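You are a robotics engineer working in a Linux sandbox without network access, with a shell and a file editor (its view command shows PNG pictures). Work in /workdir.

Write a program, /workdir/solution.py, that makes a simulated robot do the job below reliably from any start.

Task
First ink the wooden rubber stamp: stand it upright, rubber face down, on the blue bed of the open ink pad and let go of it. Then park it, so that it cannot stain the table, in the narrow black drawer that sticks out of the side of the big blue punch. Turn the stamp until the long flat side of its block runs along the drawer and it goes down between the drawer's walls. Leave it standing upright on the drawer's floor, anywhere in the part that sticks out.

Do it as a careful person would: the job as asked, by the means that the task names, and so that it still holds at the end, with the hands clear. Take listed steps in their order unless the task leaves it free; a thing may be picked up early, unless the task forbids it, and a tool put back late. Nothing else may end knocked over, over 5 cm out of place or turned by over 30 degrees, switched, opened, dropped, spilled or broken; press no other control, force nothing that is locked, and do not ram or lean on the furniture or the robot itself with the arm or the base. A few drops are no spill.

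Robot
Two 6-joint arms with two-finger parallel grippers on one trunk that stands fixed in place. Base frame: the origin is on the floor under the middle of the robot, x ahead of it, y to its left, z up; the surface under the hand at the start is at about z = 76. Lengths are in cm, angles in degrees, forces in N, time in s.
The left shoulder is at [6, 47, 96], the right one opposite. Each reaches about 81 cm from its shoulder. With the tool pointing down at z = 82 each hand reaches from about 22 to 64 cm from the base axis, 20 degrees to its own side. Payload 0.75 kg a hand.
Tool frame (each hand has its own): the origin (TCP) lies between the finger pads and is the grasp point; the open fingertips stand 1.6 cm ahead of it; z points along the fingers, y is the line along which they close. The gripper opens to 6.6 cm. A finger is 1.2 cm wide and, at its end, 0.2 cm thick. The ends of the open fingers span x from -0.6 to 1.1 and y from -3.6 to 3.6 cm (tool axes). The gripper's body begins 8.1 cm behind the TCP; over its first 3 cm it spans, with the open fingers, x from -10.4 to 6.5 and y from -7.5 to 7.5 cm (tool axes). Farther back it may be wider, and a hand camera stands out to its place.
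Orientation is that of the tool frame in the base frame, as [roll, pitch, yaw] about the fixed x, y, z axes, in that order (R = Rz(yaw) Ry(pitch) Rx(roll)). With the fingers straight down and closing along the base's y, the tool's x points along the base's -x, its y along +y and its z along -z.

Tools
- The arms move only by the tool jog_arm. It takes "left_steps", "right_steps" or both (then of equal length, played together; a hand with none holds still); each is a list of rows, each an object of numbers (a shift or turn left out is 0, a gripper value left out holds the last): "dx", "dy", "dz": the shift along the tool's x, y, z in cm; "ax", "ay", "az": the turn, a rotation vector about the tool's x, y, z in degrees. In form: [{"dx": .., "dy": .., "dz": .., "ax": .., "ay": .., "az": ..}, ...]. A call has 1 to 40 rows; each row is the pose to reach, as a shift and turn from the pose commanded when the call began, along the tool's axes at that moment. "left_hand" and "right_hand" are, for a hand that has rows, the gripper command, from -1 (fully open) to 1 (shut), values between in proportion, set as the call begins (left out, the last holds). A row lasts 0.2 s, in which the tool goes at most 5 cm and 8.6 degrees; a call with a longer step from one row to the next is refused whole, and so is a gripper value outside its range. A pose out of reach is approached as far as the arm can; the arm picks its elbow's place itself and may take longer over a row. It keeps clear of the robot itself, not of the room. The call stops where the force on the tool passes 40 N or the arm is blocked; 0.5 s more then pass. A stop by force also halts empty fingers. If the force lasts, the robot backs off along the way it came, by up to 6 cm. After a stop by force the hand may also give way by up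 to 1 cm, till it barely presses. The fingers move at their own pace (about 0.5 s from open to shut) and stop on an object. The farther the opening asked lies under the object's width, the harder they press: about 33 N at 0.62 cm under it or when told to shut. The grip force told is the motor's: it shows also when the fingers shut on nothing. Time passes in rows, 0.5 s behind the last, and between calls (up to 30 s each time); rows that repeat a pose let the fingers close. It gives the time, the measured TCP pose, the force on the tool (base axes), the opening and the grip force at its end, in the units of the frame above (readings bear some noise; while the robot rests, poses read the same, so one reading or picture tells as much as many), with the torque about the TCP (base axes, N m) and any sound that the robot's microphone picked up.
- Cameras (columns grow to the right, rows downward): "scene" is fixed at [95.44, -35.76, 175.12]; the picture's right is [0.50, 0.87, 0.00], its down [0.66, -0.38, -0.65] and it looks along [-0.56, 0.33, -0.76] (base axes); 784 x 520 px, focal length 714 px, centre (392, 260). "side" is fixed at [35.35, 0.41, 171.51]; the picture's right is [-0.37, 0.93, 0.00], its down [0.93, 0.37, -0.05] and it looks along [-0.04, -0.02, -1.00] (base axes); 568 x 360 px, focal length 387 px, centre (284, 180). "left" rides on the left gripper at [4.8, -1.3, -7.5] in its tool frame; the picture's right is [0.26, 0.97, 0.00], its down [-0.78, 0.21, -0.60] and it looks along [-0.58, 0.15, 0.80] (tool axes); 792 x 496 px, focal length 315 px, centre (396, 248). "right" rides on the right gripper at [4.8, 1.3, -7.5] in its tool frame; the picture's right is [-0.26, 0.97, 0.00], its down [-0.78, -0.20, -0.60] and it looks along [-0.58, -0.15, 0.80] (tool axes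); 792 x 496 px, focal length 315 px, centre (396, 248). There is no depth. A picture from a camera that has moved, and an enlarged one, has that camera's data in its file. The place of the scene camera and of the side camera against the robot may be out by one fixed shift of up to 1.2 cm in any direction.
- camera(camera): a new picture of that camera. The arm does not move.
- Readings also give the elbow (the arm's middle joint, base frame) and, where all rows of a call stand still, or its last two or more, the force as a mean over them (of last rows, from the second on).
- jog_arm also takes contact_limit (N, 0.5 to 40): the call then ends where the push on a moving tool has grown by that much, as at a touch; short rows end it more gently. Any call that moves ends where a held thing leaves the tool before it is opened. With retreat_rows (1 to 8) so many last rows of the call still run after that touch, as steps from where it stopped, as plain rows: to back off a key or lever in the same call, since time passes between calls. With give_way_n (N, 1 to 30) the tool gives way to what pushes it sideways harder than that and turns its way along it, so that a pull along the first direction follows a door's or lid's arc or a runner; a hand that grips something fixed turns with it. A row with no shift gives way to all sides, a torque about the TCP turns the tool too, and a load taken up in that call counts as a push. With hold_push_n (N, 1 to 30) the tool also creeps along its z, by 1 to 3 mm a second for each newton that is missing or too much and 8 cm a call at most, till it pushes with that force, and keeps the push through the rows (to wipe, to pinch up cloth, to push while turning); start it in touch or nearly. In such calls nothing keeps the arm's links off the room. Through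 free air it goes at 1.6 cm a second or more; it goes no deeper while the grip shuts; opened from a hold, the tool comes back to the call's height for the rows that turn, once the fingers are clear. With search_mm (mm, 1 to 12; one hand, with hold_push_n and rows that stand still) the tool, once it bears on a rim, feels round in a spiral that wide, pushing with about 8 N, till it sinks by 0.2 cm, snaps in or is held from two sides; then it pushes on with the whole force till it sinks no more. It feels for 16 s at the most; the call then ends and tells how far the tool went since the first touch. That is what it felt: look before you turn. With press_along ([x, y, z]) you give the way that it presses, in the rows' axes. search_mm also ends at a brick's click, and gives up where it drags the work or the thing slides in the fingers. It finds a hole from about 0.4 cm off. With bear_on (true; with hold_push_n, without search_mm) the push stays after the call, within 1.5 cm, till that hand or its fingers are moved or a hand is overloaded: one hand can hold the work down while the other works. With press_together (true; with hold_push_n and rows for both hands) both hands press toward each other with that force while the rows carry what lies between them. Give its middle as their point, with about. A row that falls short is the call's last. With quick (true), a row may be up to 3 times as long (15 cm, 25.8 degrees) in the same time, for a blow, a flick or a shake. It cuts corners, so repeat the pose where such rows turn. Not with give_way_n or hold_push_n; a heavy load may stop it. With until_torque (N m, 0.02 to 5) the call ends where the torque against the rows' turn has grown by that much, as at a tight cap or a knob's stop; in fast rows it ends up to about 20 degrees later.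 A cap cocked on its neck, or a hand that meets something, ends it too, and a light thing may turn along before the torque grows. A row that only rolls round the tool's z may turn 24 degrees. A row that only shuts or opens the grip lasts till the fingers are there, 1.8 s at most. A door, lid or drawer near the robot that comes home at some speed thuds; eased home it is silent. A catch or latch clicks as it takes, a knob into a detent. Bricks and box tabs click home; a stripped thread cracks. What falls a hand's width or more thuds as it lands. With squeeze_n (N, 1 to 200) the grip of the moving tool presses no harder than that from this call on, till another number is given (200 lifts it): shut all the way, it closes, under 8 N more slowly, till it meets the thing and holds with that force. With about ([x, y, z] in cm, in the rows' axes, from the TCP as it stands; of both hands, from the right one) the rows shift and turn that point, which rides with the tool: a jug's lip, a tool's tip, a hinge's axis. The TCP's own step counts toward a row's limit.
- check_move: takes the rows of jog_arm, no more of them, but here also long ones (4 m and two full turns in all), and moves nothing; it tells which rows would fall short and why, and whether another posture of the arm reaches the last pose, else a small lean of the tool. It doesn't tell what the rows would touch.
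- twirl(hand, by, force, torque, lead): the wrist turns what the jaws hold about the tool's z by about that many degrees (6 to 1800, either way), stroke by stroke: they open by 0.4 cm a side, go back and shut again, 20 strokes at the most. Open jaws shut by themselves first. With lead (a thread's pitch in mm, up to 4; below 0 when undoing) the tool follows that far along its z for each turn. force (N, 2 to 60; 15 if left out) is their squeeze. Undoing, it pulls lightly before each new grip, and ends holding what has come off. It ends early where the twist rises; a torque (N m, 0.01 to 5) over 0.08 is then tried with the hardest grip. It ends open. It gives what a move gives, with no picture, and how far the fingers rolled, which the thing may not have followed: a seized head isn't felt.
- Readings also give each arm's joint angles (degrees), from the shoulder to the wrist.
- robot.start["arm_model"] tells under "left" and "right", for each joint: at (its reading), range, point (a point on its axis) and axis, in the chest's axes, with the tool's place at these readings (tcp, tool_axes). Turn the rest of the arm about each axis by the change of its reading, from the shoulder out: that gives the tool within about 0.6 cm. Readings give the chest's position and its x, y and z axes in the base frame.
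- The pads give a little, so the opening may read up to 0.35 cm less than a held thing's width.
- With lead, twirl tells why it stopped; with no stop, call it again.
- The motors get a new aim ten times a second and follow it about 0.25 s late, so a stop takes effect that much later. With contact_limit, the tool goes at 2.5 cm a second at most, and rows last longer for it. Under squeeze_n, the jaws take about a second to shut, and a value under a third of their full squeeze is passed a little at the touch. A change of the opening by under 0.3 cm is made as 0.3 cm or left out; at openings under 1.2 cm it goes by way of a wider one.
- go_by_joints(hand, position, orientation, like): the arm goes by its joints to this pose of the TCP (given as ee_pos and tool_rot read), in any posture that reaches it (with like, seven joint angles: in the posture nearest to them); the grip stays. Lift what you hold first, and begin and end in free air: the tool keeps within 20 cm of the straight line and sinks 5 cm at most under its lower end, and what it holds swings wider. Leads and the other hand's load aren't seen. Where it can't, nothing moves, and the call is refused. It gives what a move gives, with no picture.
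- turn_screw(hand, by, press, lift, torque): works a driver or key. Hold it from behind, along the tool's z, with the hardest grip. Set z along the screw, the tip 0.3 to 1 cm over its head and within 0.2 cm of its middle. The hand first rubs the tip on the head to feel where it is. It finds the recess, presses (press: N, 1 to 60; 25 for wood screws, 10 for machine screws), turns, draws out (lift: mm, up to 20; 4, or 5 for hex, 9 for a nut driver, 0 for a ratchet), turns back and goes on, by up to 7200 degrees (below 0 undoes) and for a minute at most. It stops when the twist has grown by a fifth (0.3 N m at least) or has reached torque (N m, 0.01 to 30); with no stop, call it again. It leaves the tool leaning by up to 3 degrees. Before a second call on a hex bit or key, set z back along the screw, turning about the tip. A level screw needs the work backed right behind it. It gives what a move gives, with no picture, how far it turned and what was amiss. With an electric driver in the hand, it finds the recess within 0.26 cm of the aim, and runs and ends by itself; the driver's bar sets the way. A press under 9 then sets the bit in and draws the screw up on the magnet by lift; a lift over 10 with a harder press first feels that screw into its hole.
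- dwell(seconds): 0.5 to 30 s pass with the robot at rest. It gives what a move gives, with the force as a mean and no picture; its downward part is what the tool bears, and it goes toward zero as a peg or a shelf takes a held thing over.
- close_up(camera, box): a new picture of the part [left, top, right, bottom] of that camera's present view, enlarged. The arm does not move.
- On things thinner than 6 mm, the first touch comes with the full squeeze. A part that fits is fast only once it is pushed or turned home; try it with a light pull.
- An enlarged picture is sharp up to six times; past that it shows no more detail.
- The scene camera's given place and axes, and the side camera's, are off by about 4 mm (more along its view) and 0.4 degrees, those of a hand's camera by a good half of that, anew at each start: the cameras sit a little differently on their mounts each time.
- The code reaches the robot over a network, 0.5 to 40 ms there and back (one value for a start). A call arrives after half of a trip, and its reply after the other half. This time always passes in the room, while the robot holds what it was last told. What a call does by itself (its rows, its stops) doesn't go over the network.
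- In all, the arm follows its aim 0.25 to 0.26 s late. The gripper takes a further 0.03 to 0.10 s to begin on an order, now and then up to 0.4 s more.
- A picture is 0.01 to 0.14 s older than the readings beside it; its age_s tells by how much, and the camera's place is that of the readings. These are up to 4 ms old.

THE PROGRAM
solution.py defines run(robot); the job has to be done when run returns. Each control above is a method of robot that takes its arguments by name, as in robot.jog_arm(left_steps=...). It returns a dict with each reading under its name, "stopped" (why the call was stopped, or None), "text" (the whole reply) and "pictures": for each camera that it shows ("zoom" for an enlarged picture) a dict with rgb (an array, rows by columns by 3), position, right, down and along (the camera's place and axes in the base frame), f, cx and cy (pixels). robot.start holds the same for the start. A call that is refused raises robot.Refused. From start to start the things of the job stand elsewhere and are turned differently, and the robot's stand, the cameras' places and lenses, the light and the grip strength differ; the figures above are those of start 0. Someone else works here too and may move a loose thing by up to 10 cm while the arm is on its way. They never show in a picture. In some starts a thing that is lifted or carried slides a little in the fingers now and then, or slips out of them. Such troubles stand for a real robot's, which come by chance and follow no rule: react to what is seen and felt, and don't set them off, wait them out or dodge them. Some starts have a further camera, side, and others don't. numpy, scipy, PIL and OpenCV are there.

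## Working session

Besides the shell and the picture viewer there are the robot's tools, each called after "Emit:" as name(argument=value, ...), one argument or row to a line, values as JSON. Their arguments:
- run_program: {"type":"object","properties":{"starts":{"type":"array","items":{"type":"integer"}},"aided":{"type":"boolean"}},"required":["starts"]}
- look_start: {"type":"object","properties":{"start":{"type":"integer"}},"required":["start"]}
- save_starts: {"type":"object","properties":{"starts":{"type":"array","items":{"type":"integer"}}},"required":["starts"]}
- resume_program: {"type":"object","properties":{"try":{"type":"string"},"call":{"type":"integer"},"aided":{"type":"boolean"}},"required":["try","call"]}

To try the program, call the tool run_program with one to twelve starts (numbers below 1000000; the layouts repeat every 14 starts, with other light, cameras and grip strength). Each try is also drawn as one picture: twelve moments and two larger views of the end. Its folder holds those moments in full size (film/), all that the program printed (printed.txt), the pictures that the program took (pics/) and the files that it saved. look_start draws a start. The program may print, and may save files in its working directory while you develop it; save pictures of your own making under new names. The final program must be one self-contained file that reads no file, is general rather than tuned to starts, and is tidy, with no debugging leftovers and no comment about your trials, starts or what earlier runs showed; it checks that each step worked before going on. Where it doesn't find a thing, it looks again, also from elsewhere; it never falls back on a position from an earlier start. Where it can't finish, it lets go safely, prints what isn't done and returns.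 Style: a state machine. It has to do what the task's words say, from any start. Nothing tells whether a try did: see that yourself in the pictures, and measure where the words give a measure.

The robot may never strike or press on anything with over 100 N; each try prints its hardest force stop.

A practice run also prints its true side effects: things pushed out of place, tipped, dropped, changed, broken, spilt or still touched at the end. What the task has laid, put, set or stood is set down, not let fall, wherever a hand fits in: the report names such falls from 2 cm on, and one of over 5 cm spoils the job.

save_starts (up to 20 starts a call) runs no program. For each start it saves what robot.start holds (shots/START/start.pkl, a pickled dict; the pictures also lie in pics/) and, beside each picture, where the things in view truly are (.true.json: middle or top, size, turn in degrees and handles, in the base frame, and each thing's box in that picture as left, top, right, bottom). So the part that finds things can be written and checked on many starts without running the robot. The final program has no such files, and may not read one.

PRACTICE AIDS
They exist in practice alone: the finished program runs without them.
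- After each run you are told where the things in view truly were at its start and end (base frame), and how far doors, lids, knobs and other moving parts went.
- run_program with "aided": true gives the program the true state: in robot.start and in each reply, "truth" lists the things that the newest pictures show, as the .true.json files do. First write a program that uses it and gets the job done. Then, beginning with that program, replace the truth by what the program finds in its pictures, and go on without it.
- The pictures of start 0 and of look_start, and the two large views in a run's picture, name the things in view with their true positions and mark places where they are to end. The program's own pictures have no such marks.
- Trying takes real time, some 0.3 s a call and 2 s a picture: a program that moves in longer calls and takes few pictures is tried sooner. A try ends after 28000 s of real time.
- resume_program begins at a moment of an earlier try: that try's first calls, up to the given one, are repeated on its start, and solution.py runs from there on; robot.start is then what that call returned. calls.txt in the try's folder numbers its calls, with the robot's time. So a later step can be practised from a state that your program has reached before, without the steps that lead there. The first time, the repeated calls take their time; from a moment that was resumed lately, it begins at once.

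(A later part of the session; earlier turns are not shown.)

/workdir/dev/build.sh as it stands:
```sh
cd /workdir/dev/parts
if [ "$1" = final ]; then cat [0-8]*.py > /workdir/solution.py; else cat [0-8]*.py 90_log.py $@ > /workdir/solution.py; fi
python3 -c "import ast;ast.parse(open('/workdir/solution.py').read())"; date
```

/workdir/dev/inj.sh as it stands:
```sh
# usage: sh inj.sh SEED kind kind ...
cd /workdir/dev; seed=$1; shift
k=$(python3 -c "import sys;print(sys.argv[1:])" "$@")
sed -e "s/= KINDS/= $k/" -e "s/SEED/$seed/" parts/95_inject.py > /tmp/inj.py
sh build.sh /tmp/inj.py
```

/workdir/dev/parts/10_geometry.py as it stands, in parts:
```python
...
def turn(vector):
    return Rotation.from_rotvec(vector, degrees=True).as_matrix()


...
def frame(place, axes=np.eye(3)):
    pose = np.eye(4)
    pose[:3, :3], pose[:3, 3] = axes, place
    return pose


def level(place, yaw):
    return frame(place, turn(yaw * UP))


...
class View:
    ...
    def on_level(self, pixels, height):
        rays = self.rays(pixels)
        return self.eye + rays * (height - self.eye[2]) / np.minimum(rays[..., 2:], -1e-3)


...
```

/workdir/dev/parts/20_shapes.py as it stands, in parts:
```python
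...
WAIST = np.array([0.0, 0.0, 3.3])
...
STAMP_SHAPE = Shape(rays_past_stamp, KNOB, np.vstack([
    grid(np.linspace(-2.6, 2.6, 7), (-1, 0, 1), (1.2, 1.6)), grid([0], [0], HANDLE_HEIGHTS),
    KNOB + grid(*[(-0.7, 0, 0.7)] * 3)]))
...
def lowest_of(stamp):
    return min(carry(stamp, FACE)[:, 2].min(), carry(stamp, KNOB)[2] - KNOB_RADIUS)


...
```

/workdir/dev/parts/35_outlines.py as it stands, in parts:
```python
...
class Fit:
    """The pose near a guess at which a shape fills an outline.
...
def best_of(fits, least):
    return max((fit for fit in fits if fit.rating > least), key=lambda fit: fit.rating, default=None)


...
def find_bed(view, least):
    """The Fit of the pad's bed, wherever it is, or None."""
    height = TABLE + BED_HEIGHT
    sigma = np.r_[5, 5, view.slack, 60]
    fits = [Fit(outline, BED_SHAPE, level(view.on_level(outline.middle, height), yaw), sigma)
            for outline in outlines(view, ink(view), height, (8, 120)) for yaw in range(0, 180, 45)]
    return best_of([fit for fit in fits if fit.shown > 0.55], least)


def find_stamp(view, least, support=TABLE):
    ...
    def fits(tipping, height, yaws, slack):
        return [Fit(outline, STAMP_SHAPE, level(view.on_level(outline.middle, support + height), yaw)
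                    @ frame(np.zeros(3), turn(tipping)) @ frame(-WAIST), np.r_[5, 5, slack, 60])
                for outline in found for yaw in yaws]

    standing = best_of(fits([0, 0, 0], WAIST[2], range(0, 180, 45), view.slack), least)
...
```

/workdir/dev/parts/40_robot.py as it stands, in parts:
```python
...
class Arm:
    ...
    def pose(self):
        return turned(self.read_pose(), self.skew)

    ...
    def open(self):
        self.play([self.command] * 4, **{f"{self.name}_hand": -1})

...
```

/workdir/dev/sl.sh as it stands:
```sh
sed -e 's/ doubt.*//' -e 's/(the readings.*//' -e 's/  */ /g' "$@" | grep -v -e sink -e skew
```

Emit:
run_program(
  starts=[20,21,22,23,24,25,26,27],
  aided=true,
)

```text
start 20: the program ran to its end; ended at 76 s after 65 calls; force stops 0; side effects: none; picture: runs/014_start20/film.png
truly, at the start (base frame, cm): rubber stamp middle [22.6, -39.6, 79.9], turned -135.0 degrees; ink pad top [29.3, -22.1, 77.4], turned 147.0 degrees; punch drawer top [54.9, -28.8, 77.8], turned -135.0 degrees; upper rubber roller middle [34.6, -60.1, 85.1], turned to -0.0 degrees (shut 0.0, open 360.0); lower rubber roller middle [34.6, -60.1, 80.7], turned to -0.0 degrees (shut 0.0, open 360.0); coil roller middle [36.1, -61.5, 81.6], turned -135.0 degrees; ink pad middle [27.3, -25.2, 76.8], turned 147.0 degrees; roller switch middle [32.5, -73.5, 87.9], turned to -13.0 degrees (shut -13.0, open 13.0); chad drawer middle [53.8, -29.9, 78.2], slid to 12.0 (shut 0.0, open 12.0)
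truly, at the end (base frame, cm): rubber stamp middle [46.8, -37.3, 81.7], turned -136.0 degrees; ink pad top [29.3, -22.1, 77.4], turned 147.0 degrees; punch drawer top [55.0, -28.7, 77.8], turned -135.0 degrees; upper rubber roller middle [34.6, -60.1, 85.1], turned to -0.0 degrees (shut 0.0, open 360.0); lower rubber roller middle [34.6, -60.1, 80.7], turned to -0.0 degrees (shut 0.0, open 360.0); coil roller middle [36.1, -61.5, 81.6], turned -135.0 degrees; roller switch middle [32.5, -73.5, 87.9], turned to -13.0 degrees (shut -13.0, open 13.0); ink pad middle [27.3, -25.1, 76.8], turned 147.0 degrees; chad drawer middle [53.9, -29.8, 78.2], slid to 11.84 (shut 0.0, open 12.0); punch lever middle [67.9, -24.0, 101.9], turned to -0.0 degrees (shut 0.0, open 62.0); glue stick middle [67.9, -59.4, 80.8], turned -135.0 degrees; coil roller cord middle [50.7, -79.1, 77.1]
truly, parts that move: upper rubber roller turns from 0 (shut) to 360 (open) degrees: -0 at the start, -0 to -0 on the way, -0 at the end; lower rubber roller turns from 0 (shut) to 360 (open) degrees: -0 at the start, -0 to -0 on the way, -0 at the end; roller switch turns from -13 (shut) to 13 (open) degrees: -13 at the start, -13 to -13 on the way, -13 at the end; chad drawer slides from 0 (shut) to 120 (open) mm: 120 at the start, 118.4 to 120 on the way, 118.4 at the end; punch lever turns from 0 (shut) to 62 (open) degrees: -0 at the start, -0 to -0 on the way, -0 at the end
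END inked True parked True ['the stamp was not where it had been seen']
['stamp', '8cm@42']

start 21: the program ran to its end; ended at 94 s after 80 calls; force stops 0; side effects: none; picture: runs/014_start21/film.png
truly, at the start (base frame, cm): rubber stamp middle [39.0, -7.0, 79.9], turned -90.0 degrees; ink pad top [26.6, 2.0, 77.4], turned -3.0 degrees; punch drawer top [54.2, 23.4, 77.8], turned -90.0 degrees; sponge middle [31.0, -22.0, 77.6]; ink pad middle [26.8, 5.6, 76.8], turned -3.0 degrees; chad drawer middle [54.2, 21.9, 78.2], slid to 12.0 (shut 0.0, open 12.0); upper rubber roller middle [62.0, -13.0, 85.1], turned to -0.0 degrees (shut 0.0, open 360.0); punch lever middle [60.0, 36.0, 101.9], turned to -0.0 degrees (shut 0.0, open 62.0); lower rubber roller middle [62.0, -13.0, 80.7], turned to -0.0 degrees (shut 0.0, open 360.0); coil punch middle [50.0, 36.0, 81.6], turned -90.0 degrees; coil roller middle [64.0, -13.0, 81.6], turned -90.0 degrees; roller switch middle [70.0, -24.0, 87.9], turned to -13.0 degrees (shut -13.0, open 13.0)
truly, at the end (base frame, cm): rubber stamp middle [54.4, 11.9, 81.7], turned -92.0 degrees; ink pad top [26.6, 2.0, 77.4], turned -3.0 degrees; punch drawer top [54.2, 23.4, 77.8], turned -90.0 degrees; punch lever middle [60.0, 36.0, 101.9], turned to -0.0 degrees (shut 0.0, open 62.0); coil punch middle [50.0, 36.0, 81.6], turned -90.0 degrees; sponge middle [31.0, -22.0, 77.6]; chad drawer middle [54.2, 21.9, 78.2], slid to 12.0 (shut 0.0, open 12.0)
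truly, parts that move: chad drawer slides from 0 (shut) to 120 (open) mm: 120 at the start, 120 to 120 on the way, 120 at the end; upper rubber roller turns from 0 (shut) to 360 (open) degrees: -0 at the start, -0 to -0 on the way, -0 at the end; punch lever turns from 0 (shut) to 62 (open) degrees: -0 at the start, -0 to -0 on the way, -0 at the end; lower rubber roller turns from 0 (shut) to 360 (open) degrees: -0 at the start, -0 to -0 on the way, -0 at the end; roller switch turns from -13 (shut) to 13 (open) degrees: -13 at the start, -13 to -13 on the way, -13 at the end
END inked True parked True ['the ink pad was not where it had been seen']
['pad', '10cm@62']

start 22: the program ran to its end; ended at 81 s after 73 calls; force stops 0; side effects: none; picture: runs/014_start22/film.png
truly, at the start (base frame, cm): rubber stamp middle [39.0, -7.0, 79.9], turned -90.0 degrees; ink pad top [40.0, 10.7, 77.4], turned -150.0 degrees; punch drawer top [54.2, 23.4, 77.8], turned -90.0 degrees; punch lever middle [60.0, 36.0, 101.9], turned to -0.0 degrees (shut 0.0, open 62.0); ink pad middle [41.8, 7.6, 76.8], turned -150.0 degrees; coil punch middle [50.0, 36.0, 81.6], turned -90.0 degrees; chad drawer middle [54.2, 21.9, 78.2], slid to 12.0 (shut 0.0, open 12.0); sponge middle [31.0, -22.0, 77.6]; upper rubber roller middle [62.0, -13.0, 85.1], turned to -0.0 degrees (shut 0.0, open 360.0); lower rubber roller middle [62.0, -13.0, 80.7], turned to -0.0 degrees (shut 0.0, open 360.0)
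truly, at the end (base frame, cm): rubber stamp middle [54.2, 11.4, 81.7], turned -94.0 degrees; ink pad top [40.0, 10.7, 77.4], turned -150.0 degrees; punch drawer top [54.2, 23.4, 77.8], turned -90.0 degrees; coil punch middle [50.0, 36.0, 81.6], turned -90.0 degrees; punch lever middle [60.0, 36.0, 101.9], turned to -0.0 degrees (shut 0.0, open 62.0); sponge middle [31.0, -22.0, 77.6]; chad drawer middle [54.2, 21.9, 78.2], slid to 12.0 (shut 0.0, open 12.0)
truly, parts that move: punch lever turns from 0 (shut) to 62 (open) degrees: -0 at the start, -0 to -0 on the way, -0 at the end; chad drawer slides from 0 (shut) to 120 (open) mm: 120 at the start, 120 to 120 on the way, 120 at the end; upper rubber roller turns from 0 (shut) to 360 (open) degrees: -0 at the start, -0 to -0 on the way, -0 at the end; lower rubber roller turns from 0 (shut) to 360 (open) degrees: -0 at the start, -0 to -0 on the way, -0 at the end; roller switch turns from -13 (shut) to 13 (open) degrees: -13 at the start, -13 to -13 on the way, -13 at the end
END inked True parked True ['the stamp was not where it had been seen', 'no grasp brings the stamp to its place']
['stamp', '7cm@82']

start 23: the program ran to its end; ended at 79 s after 75 calls; force stops 0; side effects: none; picture: runs/014_start23/film.png
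truly, at the start (base frame, cm): rubber stamp middle [39.0, -12.0, 79.9], turned -90.0 degrees; ink pad top [31.9, -0.3, 77.4], turned 51.0 degrees; punch drawer top [54.2, 18.4, 77.8], turned -90.0 degrees; ink pad middle [29.1, 2.0, 76.8], turned 51.0 degrees; sponge middle [31.0, -27.0, 77.6]; chad drawer middle [54.2, 16.9, 78.2], slid to 12.0 (shut 0.0, open 12.0); punch lever middle [60.0, 31.0, 101.9], turned to -0.0 degrees (shut 0.0, open 62.0); upper rubber roller middle [62.0, -18.0, 85.1], turned to -0.0 degrees (shut 0.0, open 360.0); coil punch middle [50.0, 31.0, 81.6], turned -90.0 degrees; lower rubber roller middle [62.0, -18.0, 80.7], turned to -0.0 degrees (shut 0.0, open 360.0); roller switch middle [69.9, -29.0, 87.9], turned to -13.0 degrees (shut -13.0, open 13.0); coil roller middle [64.0, -18.0, 81.6], turned -90.0 degrees
truly, at the end (base frame, cm): rubber stamp middle [54.4, 6.3, 81.7], turned -89.0 degrees; ink pad top [31.9, -0.3, 77.4], turned 51.0 degrees; punch drawer top [54.2, 18.4, 77.8], turned -90.0 degrees; sponge middle [31.0, -27.0, 77.6]; punch lever middle [60.0, 31.0, 101.9], turned to -0.0 degrees (shut 0.0, open 62.0); coil punch middle [50.0, 31.0, 81.6], turned -90.0 degrees; shoe box middle [51.3, 72.2, 81.6], turned -93.0 degrees; binding coil middle [51.1, 74.5, 77.8], turned -93.0 degrees; chad drawer middle [54.2, 16.9, 78.2], slid to 12.0 (shut 0.0, open 12.0); binding coil middle [52.0, 78.8, 77.8], turned -93.0 degrees; roller switch middle [69.9, -29.0, 87.9], turned to -13.0 degrees (shut -13.0, open 13.0); upper rubber roller middle [62.0, -18.0, 85.1], turned to -0.0 degrees (shut 0.0, open 360.0)
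truly, parts that move: chad drawer slides from 0 (shut) to 120 (open) mm: 120 at the start, 120 to 120 on the way, 120 at the end; punch lever turns from 0 (shut) to 62 (open) degrees: -0 at the start, -0 to -0 on the way, -0 at the end; upper rubber roller turns from 0 (shut) to 360 (open) degrees: -0 at the start, -0 to -0 on the way, -0 at the end; lower rubber roller turns from 0 (shut) to 360 (open) degrees: -0 at the start, -0 to -0 on the way, -0 at the end; roller switch turns from -13 (shut) to 13 (open) degrees: -13 at the start, -13 to -13 on the way, -13 at the end
END inked True parked True ['the ink pad was not where it had been seen']
['pad', '5cm@270']

start 24: the program ran to its end; ended at 111 s after 106 calls; force stops 0; side effects: none; picture: runs/014_start24/film.png
truly, at the start (base frame, cm): rubber stamp middle [44.0, -12.0, 79.9], turned -90.0 degrees; ink pad top [47.6, 5.2, 77.4], turned 108.0 degrees; punch drawer top [59.2, 18.4, 77.8], turned -90.0 degrees; sponge middle [36.0, -27.0, 77.6]; ink pad middle [44.1, 4.1, 76.8], turned 108.0 degrees; upper rubber roller middle [67.0, -18.0, 85.1], turned to -0.0 degrees (shut 0.0, open 360.0); lower rubber roller middle [67.0, -18.0, 80.7], turned to -0.0 degrees (shut 0.0, open 360.0); punch lever middle [65.0, 31.0, 101.9], turned to -0.0 degrees (shut 0.0, open 62.0); chad drawer middle [59.2, 16.9, 78.2], slid to 12.0 (shut 0.0, open 12.0); coil punch middle [55.0, 31.0, 81.6], turned -90.0 degrees; coil roller middle [69.0, -18.0, 81.6], turned -90.0 degrees; roller switch middle [74.9, -29.0, 87.9], turned to -13.0 degrees (shut -13.0, open 13.0)
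truly, at the end (base frame, cm): rubber stamp middle [59.8, 6.6, 81.7], turned -91.0 degrees; ink pad top [47.6, 5.2, 77.4], turned 108.0 degrees; punch drawer top [59.2, 18.4, 77.8], turned -90.0 degrees; sponge middle [36.0, -27.0, 77.6]; coil punch middle [55.0, 31.0, 81.6], turned -90.0 degrees; punch lever middle [65.0, 31.0, 101.9], turned to -0.0 degrees (shut 0.0, open 62.0); binding coil middle [56.5, 70.2, 77.8], turned -93.0 degrees; shoe box middle [56.3, 72.2, 81.6], turned -93.0 degrees; binding coil middle [56.1, 74.5, 77.8], turned -93.0 degrees
truly, parts that move: upper rubber roller turns from 0 (shut) to 360 (open) degrees: -0 at the start, -0 to -0 on the way, -0 at the end; lower rubber roller turns from 0 (shut) to 360 (open) degrees: -0 at the start, -0 to -0 on the way, -0 at the end; punch lever turns from 0 (shut) to 62 (open) degrees: -0 at the start, -0 to -0 on the way, -0 at the end; chad drawer slides from 0 (shut) to 120 (open) mm: 120 at the start, 120 to 120 on the way, 120 at the end; roller switch turns from -13 (shut) to 13 (open) degrees: -13 at the start, -13 to -13 on the way, -13 at the end
END inked True parked True ['the ink pad was not where it had been seen', "the stamp's place was out of reach with that"]
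['pad', '8cm@286']

start 25: the program ran to its end; ended at 91 s after 79 calls; force stops 0; side effects: none; picture: runs/014_start25/film.png
truly, at the start (base frame, cm): rubber stamp middle [39.0, -12.0, 79.9], turned -90.0 degrees; ink pad top [32.2, -1.3, 77.4], turned 28.0 degrees; punch drawer top [54.2, 18.4, 77.8], turned -90.0 degrees; ink pad middle [30.5, 1.9, 76.8], turned 28.0 degrees; chad drawer middle [54.2, 16.9, 78.2], slid to 12.0 (shut 0.0, open 12.0); sponge middle [31.0, -27.0, 77.6]; punch lever middle [60.0, 31.0, 101.9], turned to -0.0 degrees (shut 0.0, open 62.0); coil punch middle [50.0, 31.0, 81.6], turned -90.0 degrees; upper rubber roller middle [62.0, -18.0, 85.1], turned to -0.0 degrees (shut 0.0, open 360.0); lower rubber roller middle [62.0, -18.0, 80.7], turned to -0.0 degrees (shut 0.0, open 360.0); coil roller middle [64.0, -18.0, 81.6], turned -90.0 degrees; roller switch middle [69.9, -29.0, 87.9], turned to -13.0 degrees (shut -13.0, open 13.0)
truly, at the end (base frame, cm): rubber stamp middle [54.4, 6.7, 81.7], turned -90.0 degrees; ink pad top [32.2, -1.3, 77.4], turned 28.0 degrees; punch drawer top [54.2, 18.4, 77.8], turned -90.0 degrees; sponge middle [31.0, -27.0, 77.6]; punch lever middle [60.0, 31.0, 101.9], turned to -0.0 degrees (shut 0.0, open 62.0); coil punch middle [50.0, 31.0, 81.6], turned -90.0 degrees; binding coil middle [51.5, 70.2, 77.8], turned -93.0 degrees; shoe box middle [51.3, 72.2, 81.6], turned -93.0 degrees; binding coil middle [51.1, 74.5, 77.8], turned -93.0 degrees; chad drawer middle [54.2, 16.9, 78.2], slid to 12.0 (shut 0.0, open 12.0); roller switch middle [69.9, -29.0, 87.9], turned to -13.0 degrees (shut -13.0, open 13.0)
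truly, parts that move: chad drawer slides from 0 (shut) to 120 (open) mm: 120 at the start, 120 to 120 on the way, 120 at the end; punch lever turns from 0 (shut) to 62 (open) degrees: -0 at the start, -0 to -0 on the way, -0 at the end; upper rubber roller turns from 0 (shut) to 360 (open) degrees: -0 at the start, -0 to -0 on the way, -0 at the end; lower rubber roller turns from 0 (shut) to 360 (open) degrees: -0 at the start, -0 to -0 on the way, -0 at the end; roller switch turns from -13 (shut) to 13 (open) degrees: -13 at the start, -13 to -13 on the way, -13 at the end
END inked True parked True ['the ink pad was not where it had been seen', 'the ink pad was not where it had been seen']
['pad', '9cm@190']

start 26: the program ran to its end; ended at 87 s after 74 calls; force stops 0; side effects: none; picture: runs/014_start26/film.png
truly, at the start (base frame, cm): rubber stamp middle [39.0, -12.0, 79.9], turned -90.0 degrees; ink pad top [31.6, 4.0, 77.4], turned 176.0 degrees; punch drawer top [54.2, 18.4, 77.8], turned -90.0 degrees; sponge middle [31.0, -27.0, 77.6]; chad drawer middle [54.2, 16.9, 78.2], slid to 12.0 (shut 0.0, open 12.0); punch lever middle [60.0, 31.0, 101.9], turned to -0.0 degrees (shut 0.0, open 62.0); ink pad middle [31.4, 0.4, 76.8], turned 176.0 degrees; coil punch middle [50.0, 31.0, 81.6], turned -90.0 degrees; upper rubber roller middle [62.0, -18.0, 85.1], turned to -0.0 degrees (shut 0.0, open 360.0); lower rubber roller middle [62.0, -18.0, 80.7], turned to -0.0 degrees (shut 0.0, open 360.0); coil roller middle [64.0, -18.0, 81.6], turned -90.0 degrees; roller switch middle [69.9, -29.0, 87.9], turned to -13.0 degrees (shut -13.0, open 13.0)
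truly, at the end (base frame, cm): rubber stamp middle [54.4, 6.6, 81.7], turned 91.0 degrees; ink pad top [31.6, 4.0, 77.4], turned 176.0 degrees; punch drawer top [54.2, 18.4, 77.8], turned -90.0 degrees; sponge middle [31.0, -27.0, 77.6]; punch lever middle [60.0, 31.0, 101.9], turned to -0.0 degrees (shut 0.0, open 62.0); coil punch middle [50.0, 31.0, 81.6], turned -90.0 degrees; shoe box middle [51.3, 72.2, 81.6], turned -93.0 degrees; chad drawer middle [54.2, 16.9, 78.2], slid to 12.0 (shut 0.0, open 12.0); roller switch middle [69.9, -29.0, 87.9], turned to -13.0 degrees (shut -13.0, open 13.0)
truly, parts that move: chad drawer slides from 0 (shut) to 120 (open) mm: 120 at the start, 120 to 120 on the way, 120 at the end; punch lever turns from 0 (shut) to 62 (open) degrees: -0 at the start, -0 to -0 on the way, -0 at the end; upper rubber roller turns from 0 (shut) to 360 (open) degrees: -0 at the start, -0 to -0 on the way, -0 at the end; lower rubber roller turns from 0 (shut) to 360 (open) degrees: -0 at the start, -0 to -0 on the way, -0 at the end; roller switch turns from -13 (shut) to 13 (open) degrees: -13 at the start, -13 to -13 on the way, -13 at the end
END inked True parked True ['the stamp was not where it had been seen']
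['stamp', '9cm@93']

start 27: the program ran to its end; ended at 92 s after 73 calls; force stops 0; side effects: none; picture: runs/014_start27/film.png
truly, at the start (base frame, cm): rubber stamp middle [39.0, -7.0, 79.9], turned -90.0 degrees; ink pad top [32.0, 9.7, 77.4], turned -113.0 degrees; punch drawer top [54.2, 23.4, 77.8], turned -90.0 degrees; sponge middle [31.0, -22.0, 77.6]; upper rubber roller middle [62.0, -13.0, 85.1], turned to -0.0 degrees (shut 0.0, open 360.0); lower rubber roller middle [62.0, -13.0, 80.7], turned to -0.0 degrees (shut 0.0, open 360.0); ink pad middle [35.3, 8.3, 76.8], turned -113.0 degrees; coil roller middle [64.0, -13.0, 81.6], turned -90.0 degrees; roller switch middle [70.0, -24.0, 87.9], turned to -13.0 degrees (shut -13.0, open 13.0); punch lever middle [60.0, 36.0, 101.9], turned to -0.0 degrees (shut 0.0, open 62.0); chad drawer middle [54.2, 21.9, 78.2], slid to 12.0 (shut 0.0, open 12.0); coil punch middle [50.0, 36.0, 81.6], turned -90.0 degrees
truly, at the end (base frame, cm): rubber stamp middle [54.4, 11.2, 81.7], turned -90.0 degrees; ink pad top [32.0, 9.7, 77.4], turned -113.0 degrees; punch drawer top [54.2, 23.4, 77.8], turned -90.0 degrees; punch lever middle [60.0, 36.0, 101.9], turned to -0.0 degrees (shut 0.0, open 62.0); coil punch middle [50.0, 36.0, 81.6], turned -90.0 degrees; sponge middle [31.0, -22.0, 77.6]; chad drawer middle [54.2, 21.9, 78.2], slid to 12.0 (shut 0.0, open 12.0); binding coil middle [51.5, 75.2, 77.8], turned -93.0 degrees; shoe box middle [51.3, 77.2, 81.6], turned -93.0 degrees; binding coil middle [51.1, 79.5, 77.8], turned -93.0 degrees; ink pad middle [35.3, 8.3, 76.8], turned -113.0 degrees
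truly, parts that move: upper rubber roller turns from 0 (shut) to 360 (open) degrees: -0 at the start, -0 to -0 on the way, -0 at the end; lower rubber roller turns from 0 (shut) to 360 (open) degrees: -0 at the start, -0 to -0 on the way, -0 at the end; roller switch turns from -13 (shut) to 13 (open) degrees: -13 at the start, -13 to -13 on the way, -13 at the end; punch lever turns from 0 (shut) to 62 (open) degrees: -0 at the start, -0 to -0 on the way, -0 at the end; chad drawer slides from 0 (shut) to 120 (open) mm: 120 at the start, 120 to 120 on the way, 120 at the end
END inked True parked True ['the stamp was not where it had been seen']
['stamp', '7cm@110']
```

```bash
cd /workdir/dev; sh sl.sh ../runs/014_start22/log.txt | head -28; echo ......; sh sl.sh ../runs/014_start24/log.txt | grep -v held| head -75; echo ......; sh sl.sh ../runs/014_start25/log.txt | grep -v held| sed -n 20,60p
```

```text
SURVEY
 #1 camera scene true [39.0, -7.0, 79.9] -90.0 0 pad [40.0, 10.7, 77.4] -150.0
 find_stamp [39.74 -7.19 76. ] y-90 t0.0 share 0.97 cover 1.00 shown 1.00
 find_bed [40.66 10.45 77.4 ] y30 t0.0 share 1.00 cover 1.00 shown 1.00
 drawer_around [54.78 17.69 76. ] y-90 t0.0 0.72 120
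 INJECT ['stamp', '7cm@82']
CHOOSE
 plan left 0.5 heading -50 lean 25
 plan right 3.4 heading -250 lean 40
APPROACH
CLOSE_IN
 #4 camera left true [39.0, -7.0, 79.9] -90.0 0 pad [40.0, 10.7, 77.4] -150.0
 find_stamp [38.59 -5.75 79.99] y75 t117.8 share 0.92 cover 1.00 shown 0.27
CHOOSE
 plan left 913.4 heading 80 lean 50
 plan left 913.4 heading 80 lean 50
 plan left 913.2 heading 80 lean 50
 plan left 913.4 heading 80 lean 50
 plan left 913.2 heading 80 lean 50
 plan left 913.0 heading 80 lean 50
 plan left 912.9 heading 80 lean 50
 plan left 913.0 heading 80 lean 50
 plan right 54.4 heading 90 lean 55
 plan right 54.4 heading 90 lean 55
 plan right 74.2 heading -260 lean 60
 plan right 75.7 heading -250 lean 60
 plan right 103.2 heading -240 lean 60
 plan right 81.9 heading -260 lean 60
......
SURVEY
 #1 camera scene true [44.0, -12.0, 79.9] -90.0 0 pad [47.6, 5.2, 77.4] 108.0
 find_stamp [ 43.84 -12.47 76. ] y-90 t0.0 share 1.00 cover 1.00 shown 1.00
 find_bed [47.46 4.7 77.4 ] y-73 t0.0 share 0.79 cover 0.89 shown 1.00
 drawer_around [59.04 12.53 76. ] y-90 t0.0 0.76 66
 INJECT ['pad', '8cm@286']
CHOOSE
 plan left 7.7 heading -70 lean 50
 plan right 1.2 heading 0 lean 30
APPROACH
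CLOSE_IN
 #4 camera right true [44.0, -12.0, 79.9] -90.0 0 pad [47.6, 5.2, 77.4] 108.0
 find_stamp [ 44.23 -12.36 76.03] y92 t2.3 share 0.77 cover 1.00 shown 1.00
 #7 camera right true [44.0, -12.0, 79.9] -90.0 0 pad [47.6, 5.2, 77.4] 108.0
 find_stamp [ 43.95 -11.97 76. ] y91 t0.4 share 0.75 cover 1.00 shown 1.00
 #13 camera right true [44.0, -12.0, 79.9] -90.0 0 pad [47.6, 5.2, 77.4] 108.0
 find_stamp [ 44. -12.02 75.99] y92 t0.5 share 0.70 cover 1.00 shown 1.00
GRASP
TRANSFER
 #15 camera right true [44.0, -11.9, 79.9] -89.0 0 pad [47.6, 5.2, 77.4] 108.0
 follow [ 44.01 -11.94 75.99] y92 t0.4 share 0.61 cover 1.00 shown 1.00
ALIGN
 #19 camera right true [50.2, -9.8, 83.8] -52.0 2 pad [47.6, 5.2, 77.4] 108.0
 follow [49.92 -9.7 79.72] y130 t1.9 share 0.63 cover 1.00 shown 1.00
 follow None
SEEK_GOAL
 #20 camera right true [50.1, -9.7, 83.8] -52.0 2 pad [47.6, 5.2, 77.4] 108.0
 follow [49.92 -9.66 79.72] y130 t2.0 share 0.62 cover 1.00 shown 1.00
 find_bed [47.11 5.56 77.07] y109 t0.3 share 1.00 cover 0.97 shown 0.99
TRANSFER
 #21 camera right true [50.2, -9.8, 83.7] -52.0 2 pad [47.6, 5.2, 77.4] 108.0
 follow [49.98 -9.67 79.62] y130 t2.0 share 0.62 cover 1.00 shown 1.00
 TROUBLE Trouble("the stamp's place was out of reach with that grasp")
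RECOVER
TRANSFER
 #22 camera right true [50.2, -9.8, 83.7] -52.0 2 pad [47.6, 5.2, 77.4] 108.0
 follow [49.98 -9.67 79.61] y130 t2.0 share 0.63 cover 1.00 shown 1.00
ALIGN
 #24 camera right true [44.0, -12.5, 84.0] -92.0 0 pad [47.6, 5.2, 77.4] 108.0
 follow [ 43.99 -12.5 80.05] y90 t0.2 share 0.63 cover 1.00 shown 1.00
 #26 camera right true [43.9, -12.5, 83.1] -92.0 0 pad [47.6, 5.2, 77.4] 108.0
 follow [ 43.96 -12.57 79.19] y90 t0.4 share 0.63 cover 1.00 shown 1.00
LOWER
 #38 camera right true [44.0, -12.3, 79.9] -91.0 0 pad [47.6, 5.2, 77.4] 108.0
 follow [ 44.05 -12.32 76.01] y90 t0.0 share 0.61 cover 1.00 shown 1.00
RELEASE
CHECK
 #41 camera right true [44.0, -12.3, 79.9] -91.0 0 pad [47.6, 5.2, 77.4] 108.0
 find_stamp [ 44.09 -12.2 75.99] y90 t0.6 share 0.77 cover 1.00 shown 1.00
CHOOSE
 plan left 7.8 heading -40 lean 50
 plan right 3.8 heading 10 lean 40
APPROACH
CLOSE_IN
 #43 camera right true [44.0, -12.3, 79.9] -91.0 0 pad [47.6, 5.2, 77.4] 108.0
 find_stamp [ 44.01 -12.1 75.96] y90 t0.2 share 0.75 cover 1.00 shown 1.00
 #46 camera right true [44.0, -12.3, 79.9] -91.0 0 pad [47.6, 5.2, 77.4] 108.0
 find_stamp [ 43.97 -12.13 75.96] y90 t0.2 share 0.71 cover 1.00 shown 1.00
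 #48 camera right true [44.0, -12.3, 79.9] -91.0 0 pad [47.6, 5.2, 77.4] 108.0
 find_stamp [ 44. -12.2 75.98] y90 t0.9 share 0.67 cover 1.00 shown 1.00
GRASP
TRANSFER
 #50 camera right true [44.1, -12.0, 79.9] -91.0 0 pad [47.6, 5.2, 77.4] 108.0
 follow [ 44.09 -11.94 76.03] y91 t0.2 share 0.59 cover 1.00 shown 1.00
ALIGN
 #53 camera right true [43.3, -2.5, 83.8] -73.0 1 pad [47.6, 5.2, 77.4] 108.0
 follow [43.27 -2.48 79.74] y109 t0.7 share 0.59 cover 0.99 shown 1.00
 follow [47.69 5.53 77.24] y109 t0.1 share 1.00 cover 0.99 shown 0.63
 #55 camera right true [48.0, 5.6, 83.8] -72.0 0 pad [47.6, 5.2, 77.4] 108.0
 follow [47.95 5.6 79.75] y110 t0.2 share 0.59 cover 0.99 shown 1.00
 follow [47.75 5.26 77.3 ] y109 t0.2 share 1.00 cover 1.00 shown 0.05
LOWER
 #65 camera right true [47.7, 5.2, 81.3] -72.0 0 pad [47.6, 5.2, 77.4] 108.0
 follow [47.81 5.23 77.26] y109 t0.5 share 0.54 cover 0.99 shown 1.00
RELEASE
......
 #14 camera right true [39.0, -12.0, 79.9] -90.0 0 pad [32.2, -1.3, 77.4] 28.0
 follow [ 38.97 -12.08 75.94] y92 t0.5 share 1.00 cover 1.00 shown 0.95
ALIGN
 #17 camera right true [26.6, 3.8, 83.6] -168.0 1 pad [32.2, -1.3, 77.4] 28.0
 follow [26.64 3.64 79.82] y13 t0.7 share 1.00 cover 1.00 shown 0.95
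 follow None
SEEK_GOAL
 #18 camera right true [26.7, 3.8, 83.6] -168.0 1 pad [32.2, -1.3, 77.4] 28.0
 follow [26.66 3.65 79.8 ] y13 t0.7 share 1.00 cover 1.00 shown 0.95
 find_bed [33.85 -5.82 71.99] y121 t8.7 share 0.98 cover 1.00 shown 0.97
TRANSFER
 #19 camera right true [26.7, 3.8, 83.6] -168.0 1 pad [32.2, -1.3, 77.4] 28.0
 follow [26.65 3.66 79.79] y13 t0.7 share 1.00 cover 1.00 shown 0.95
ALIGN
 #21 camera right true [28.2, -4.1, 83.7] 121.0 2 pad [32.2, -1.3, 77.4] 28.0
 follow [28.21 -4.23 79.86] y-58 t1.8 share 0.94 cover 1.00 shown 0.94
 follow None
SEEK_GOAL
 #22 camera right true [28.2, -4.2, 83.7] 120.0 2 pad [32.2, -1.3, 77.4] 28.0
 follow [28.21 -4.25 79.88] y-58 t2.0 share 0.94 cover 1.00 shown 0.94
 find_bed None
 #23 camera scene true [28.2, -4.2, 83.7] 120.0 2 pad [32.2, -1.3, 77.4] 28.0
 find_bed [32.72 -1.33 77.4 ] y28 t0.0 share 1.00 cover 1.00 shown 1.00
TRANSFER
 #24 camera right true [28.2, -4.2, 83.7] 120.0 2 pad [32.2, -1.3, 77.4] 28.0
 follow [28.21 -4.26 79.89] y-58 t2.0 share 0.95 cover 1.00 shown 0.94
ALIGN
 #26 camera right true [32.8, -5.4, 83.9] -153.0 2 pad [32.2, -1.3, 77.4] 28.0
 follow [32.7 -5.49 79.96] y28 t1.5 share 1.00 cover 1.00 shown 0.95
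 follow [32. -1.37 77.29] y30 t0.4 share 1.00 cover 1.00 shown 0.64
 #29 camera right true [31.9, -1.3, 83.8] -151.0 1 pad [32.2, -1.3, 77.4] 28.0
 follow [31.9 -1.41 79.9 ] y30 t0.2 share 1.00 cover 1.00 shown 0.95
 follow [32.07 -1.43 77.69] y30 t0.2 share 1.00 cover 1.00 shown 0.19
LOWER
 #41 camera right true [32.2, -1.0, 81.3] -151.0 1 pad [32.2, -1.3, 77.4] 28.0
 follow [32.18 -1.16 77.43] y31 t0.8 share 0.99 cover 1.00 shown 0.95
RELEASE
CHECK
 #44 camera right true [32.2, -1.0, 81.3] -151.0 0 pad [32.2, -1.3, 77.4] 28.0
 find_stamp [32.22 -1.07 77.53] y31 t0.5 share 1.00 cover 1.00 shown 1.00
 follow [32.21 -1.28 77.67] y30 t0.8 share 1.00 cover 1.00 shown 0.35
```

```bash
cd /workdir/dev; python3 - <<'E'
p='parts/35_outlines.py'; s=open(p).read()
s=s.replace('''    return best_of([fit for fit in fits if fit.shown > 0.55], least)
''','''    return best_of([fit for fit in fits if fit.shown > 0.55 and abs(fit.pose[2, 3] - height) < 2.5], least)
''')
s=s.replace('''        return [Fit(outline, STAMP_SHAPE, level(view.on_level(outline.middle, support + height), yaw)
                    @ frame(np.zeros(3), turn(tipping)) @ frame(-WAIST), np.r_[5, 5, slack, 60])
                for outline in found for yaw in yaws]
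''','''        tried = [Fit(outline, STAMP_SHAPE, level(view.on_level(outline.middle, support + height), yaw)
                     @ frame(np.zeros(3), turn(tipping)) @ frame(-WAIST), np.r_[5, 5, slack, 60])
                 for outline in found for yaw in yaws]
        return [fit for fit in tried if fit.shown > 0.5 and abs(lowest_of(fit.pose) - support) < 3]
''')
open(p,'w').write(s)
E
sh inj.sh 0 drop1 drop2 tip1 tip2
```

```text
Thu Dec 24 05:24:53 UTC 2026
```

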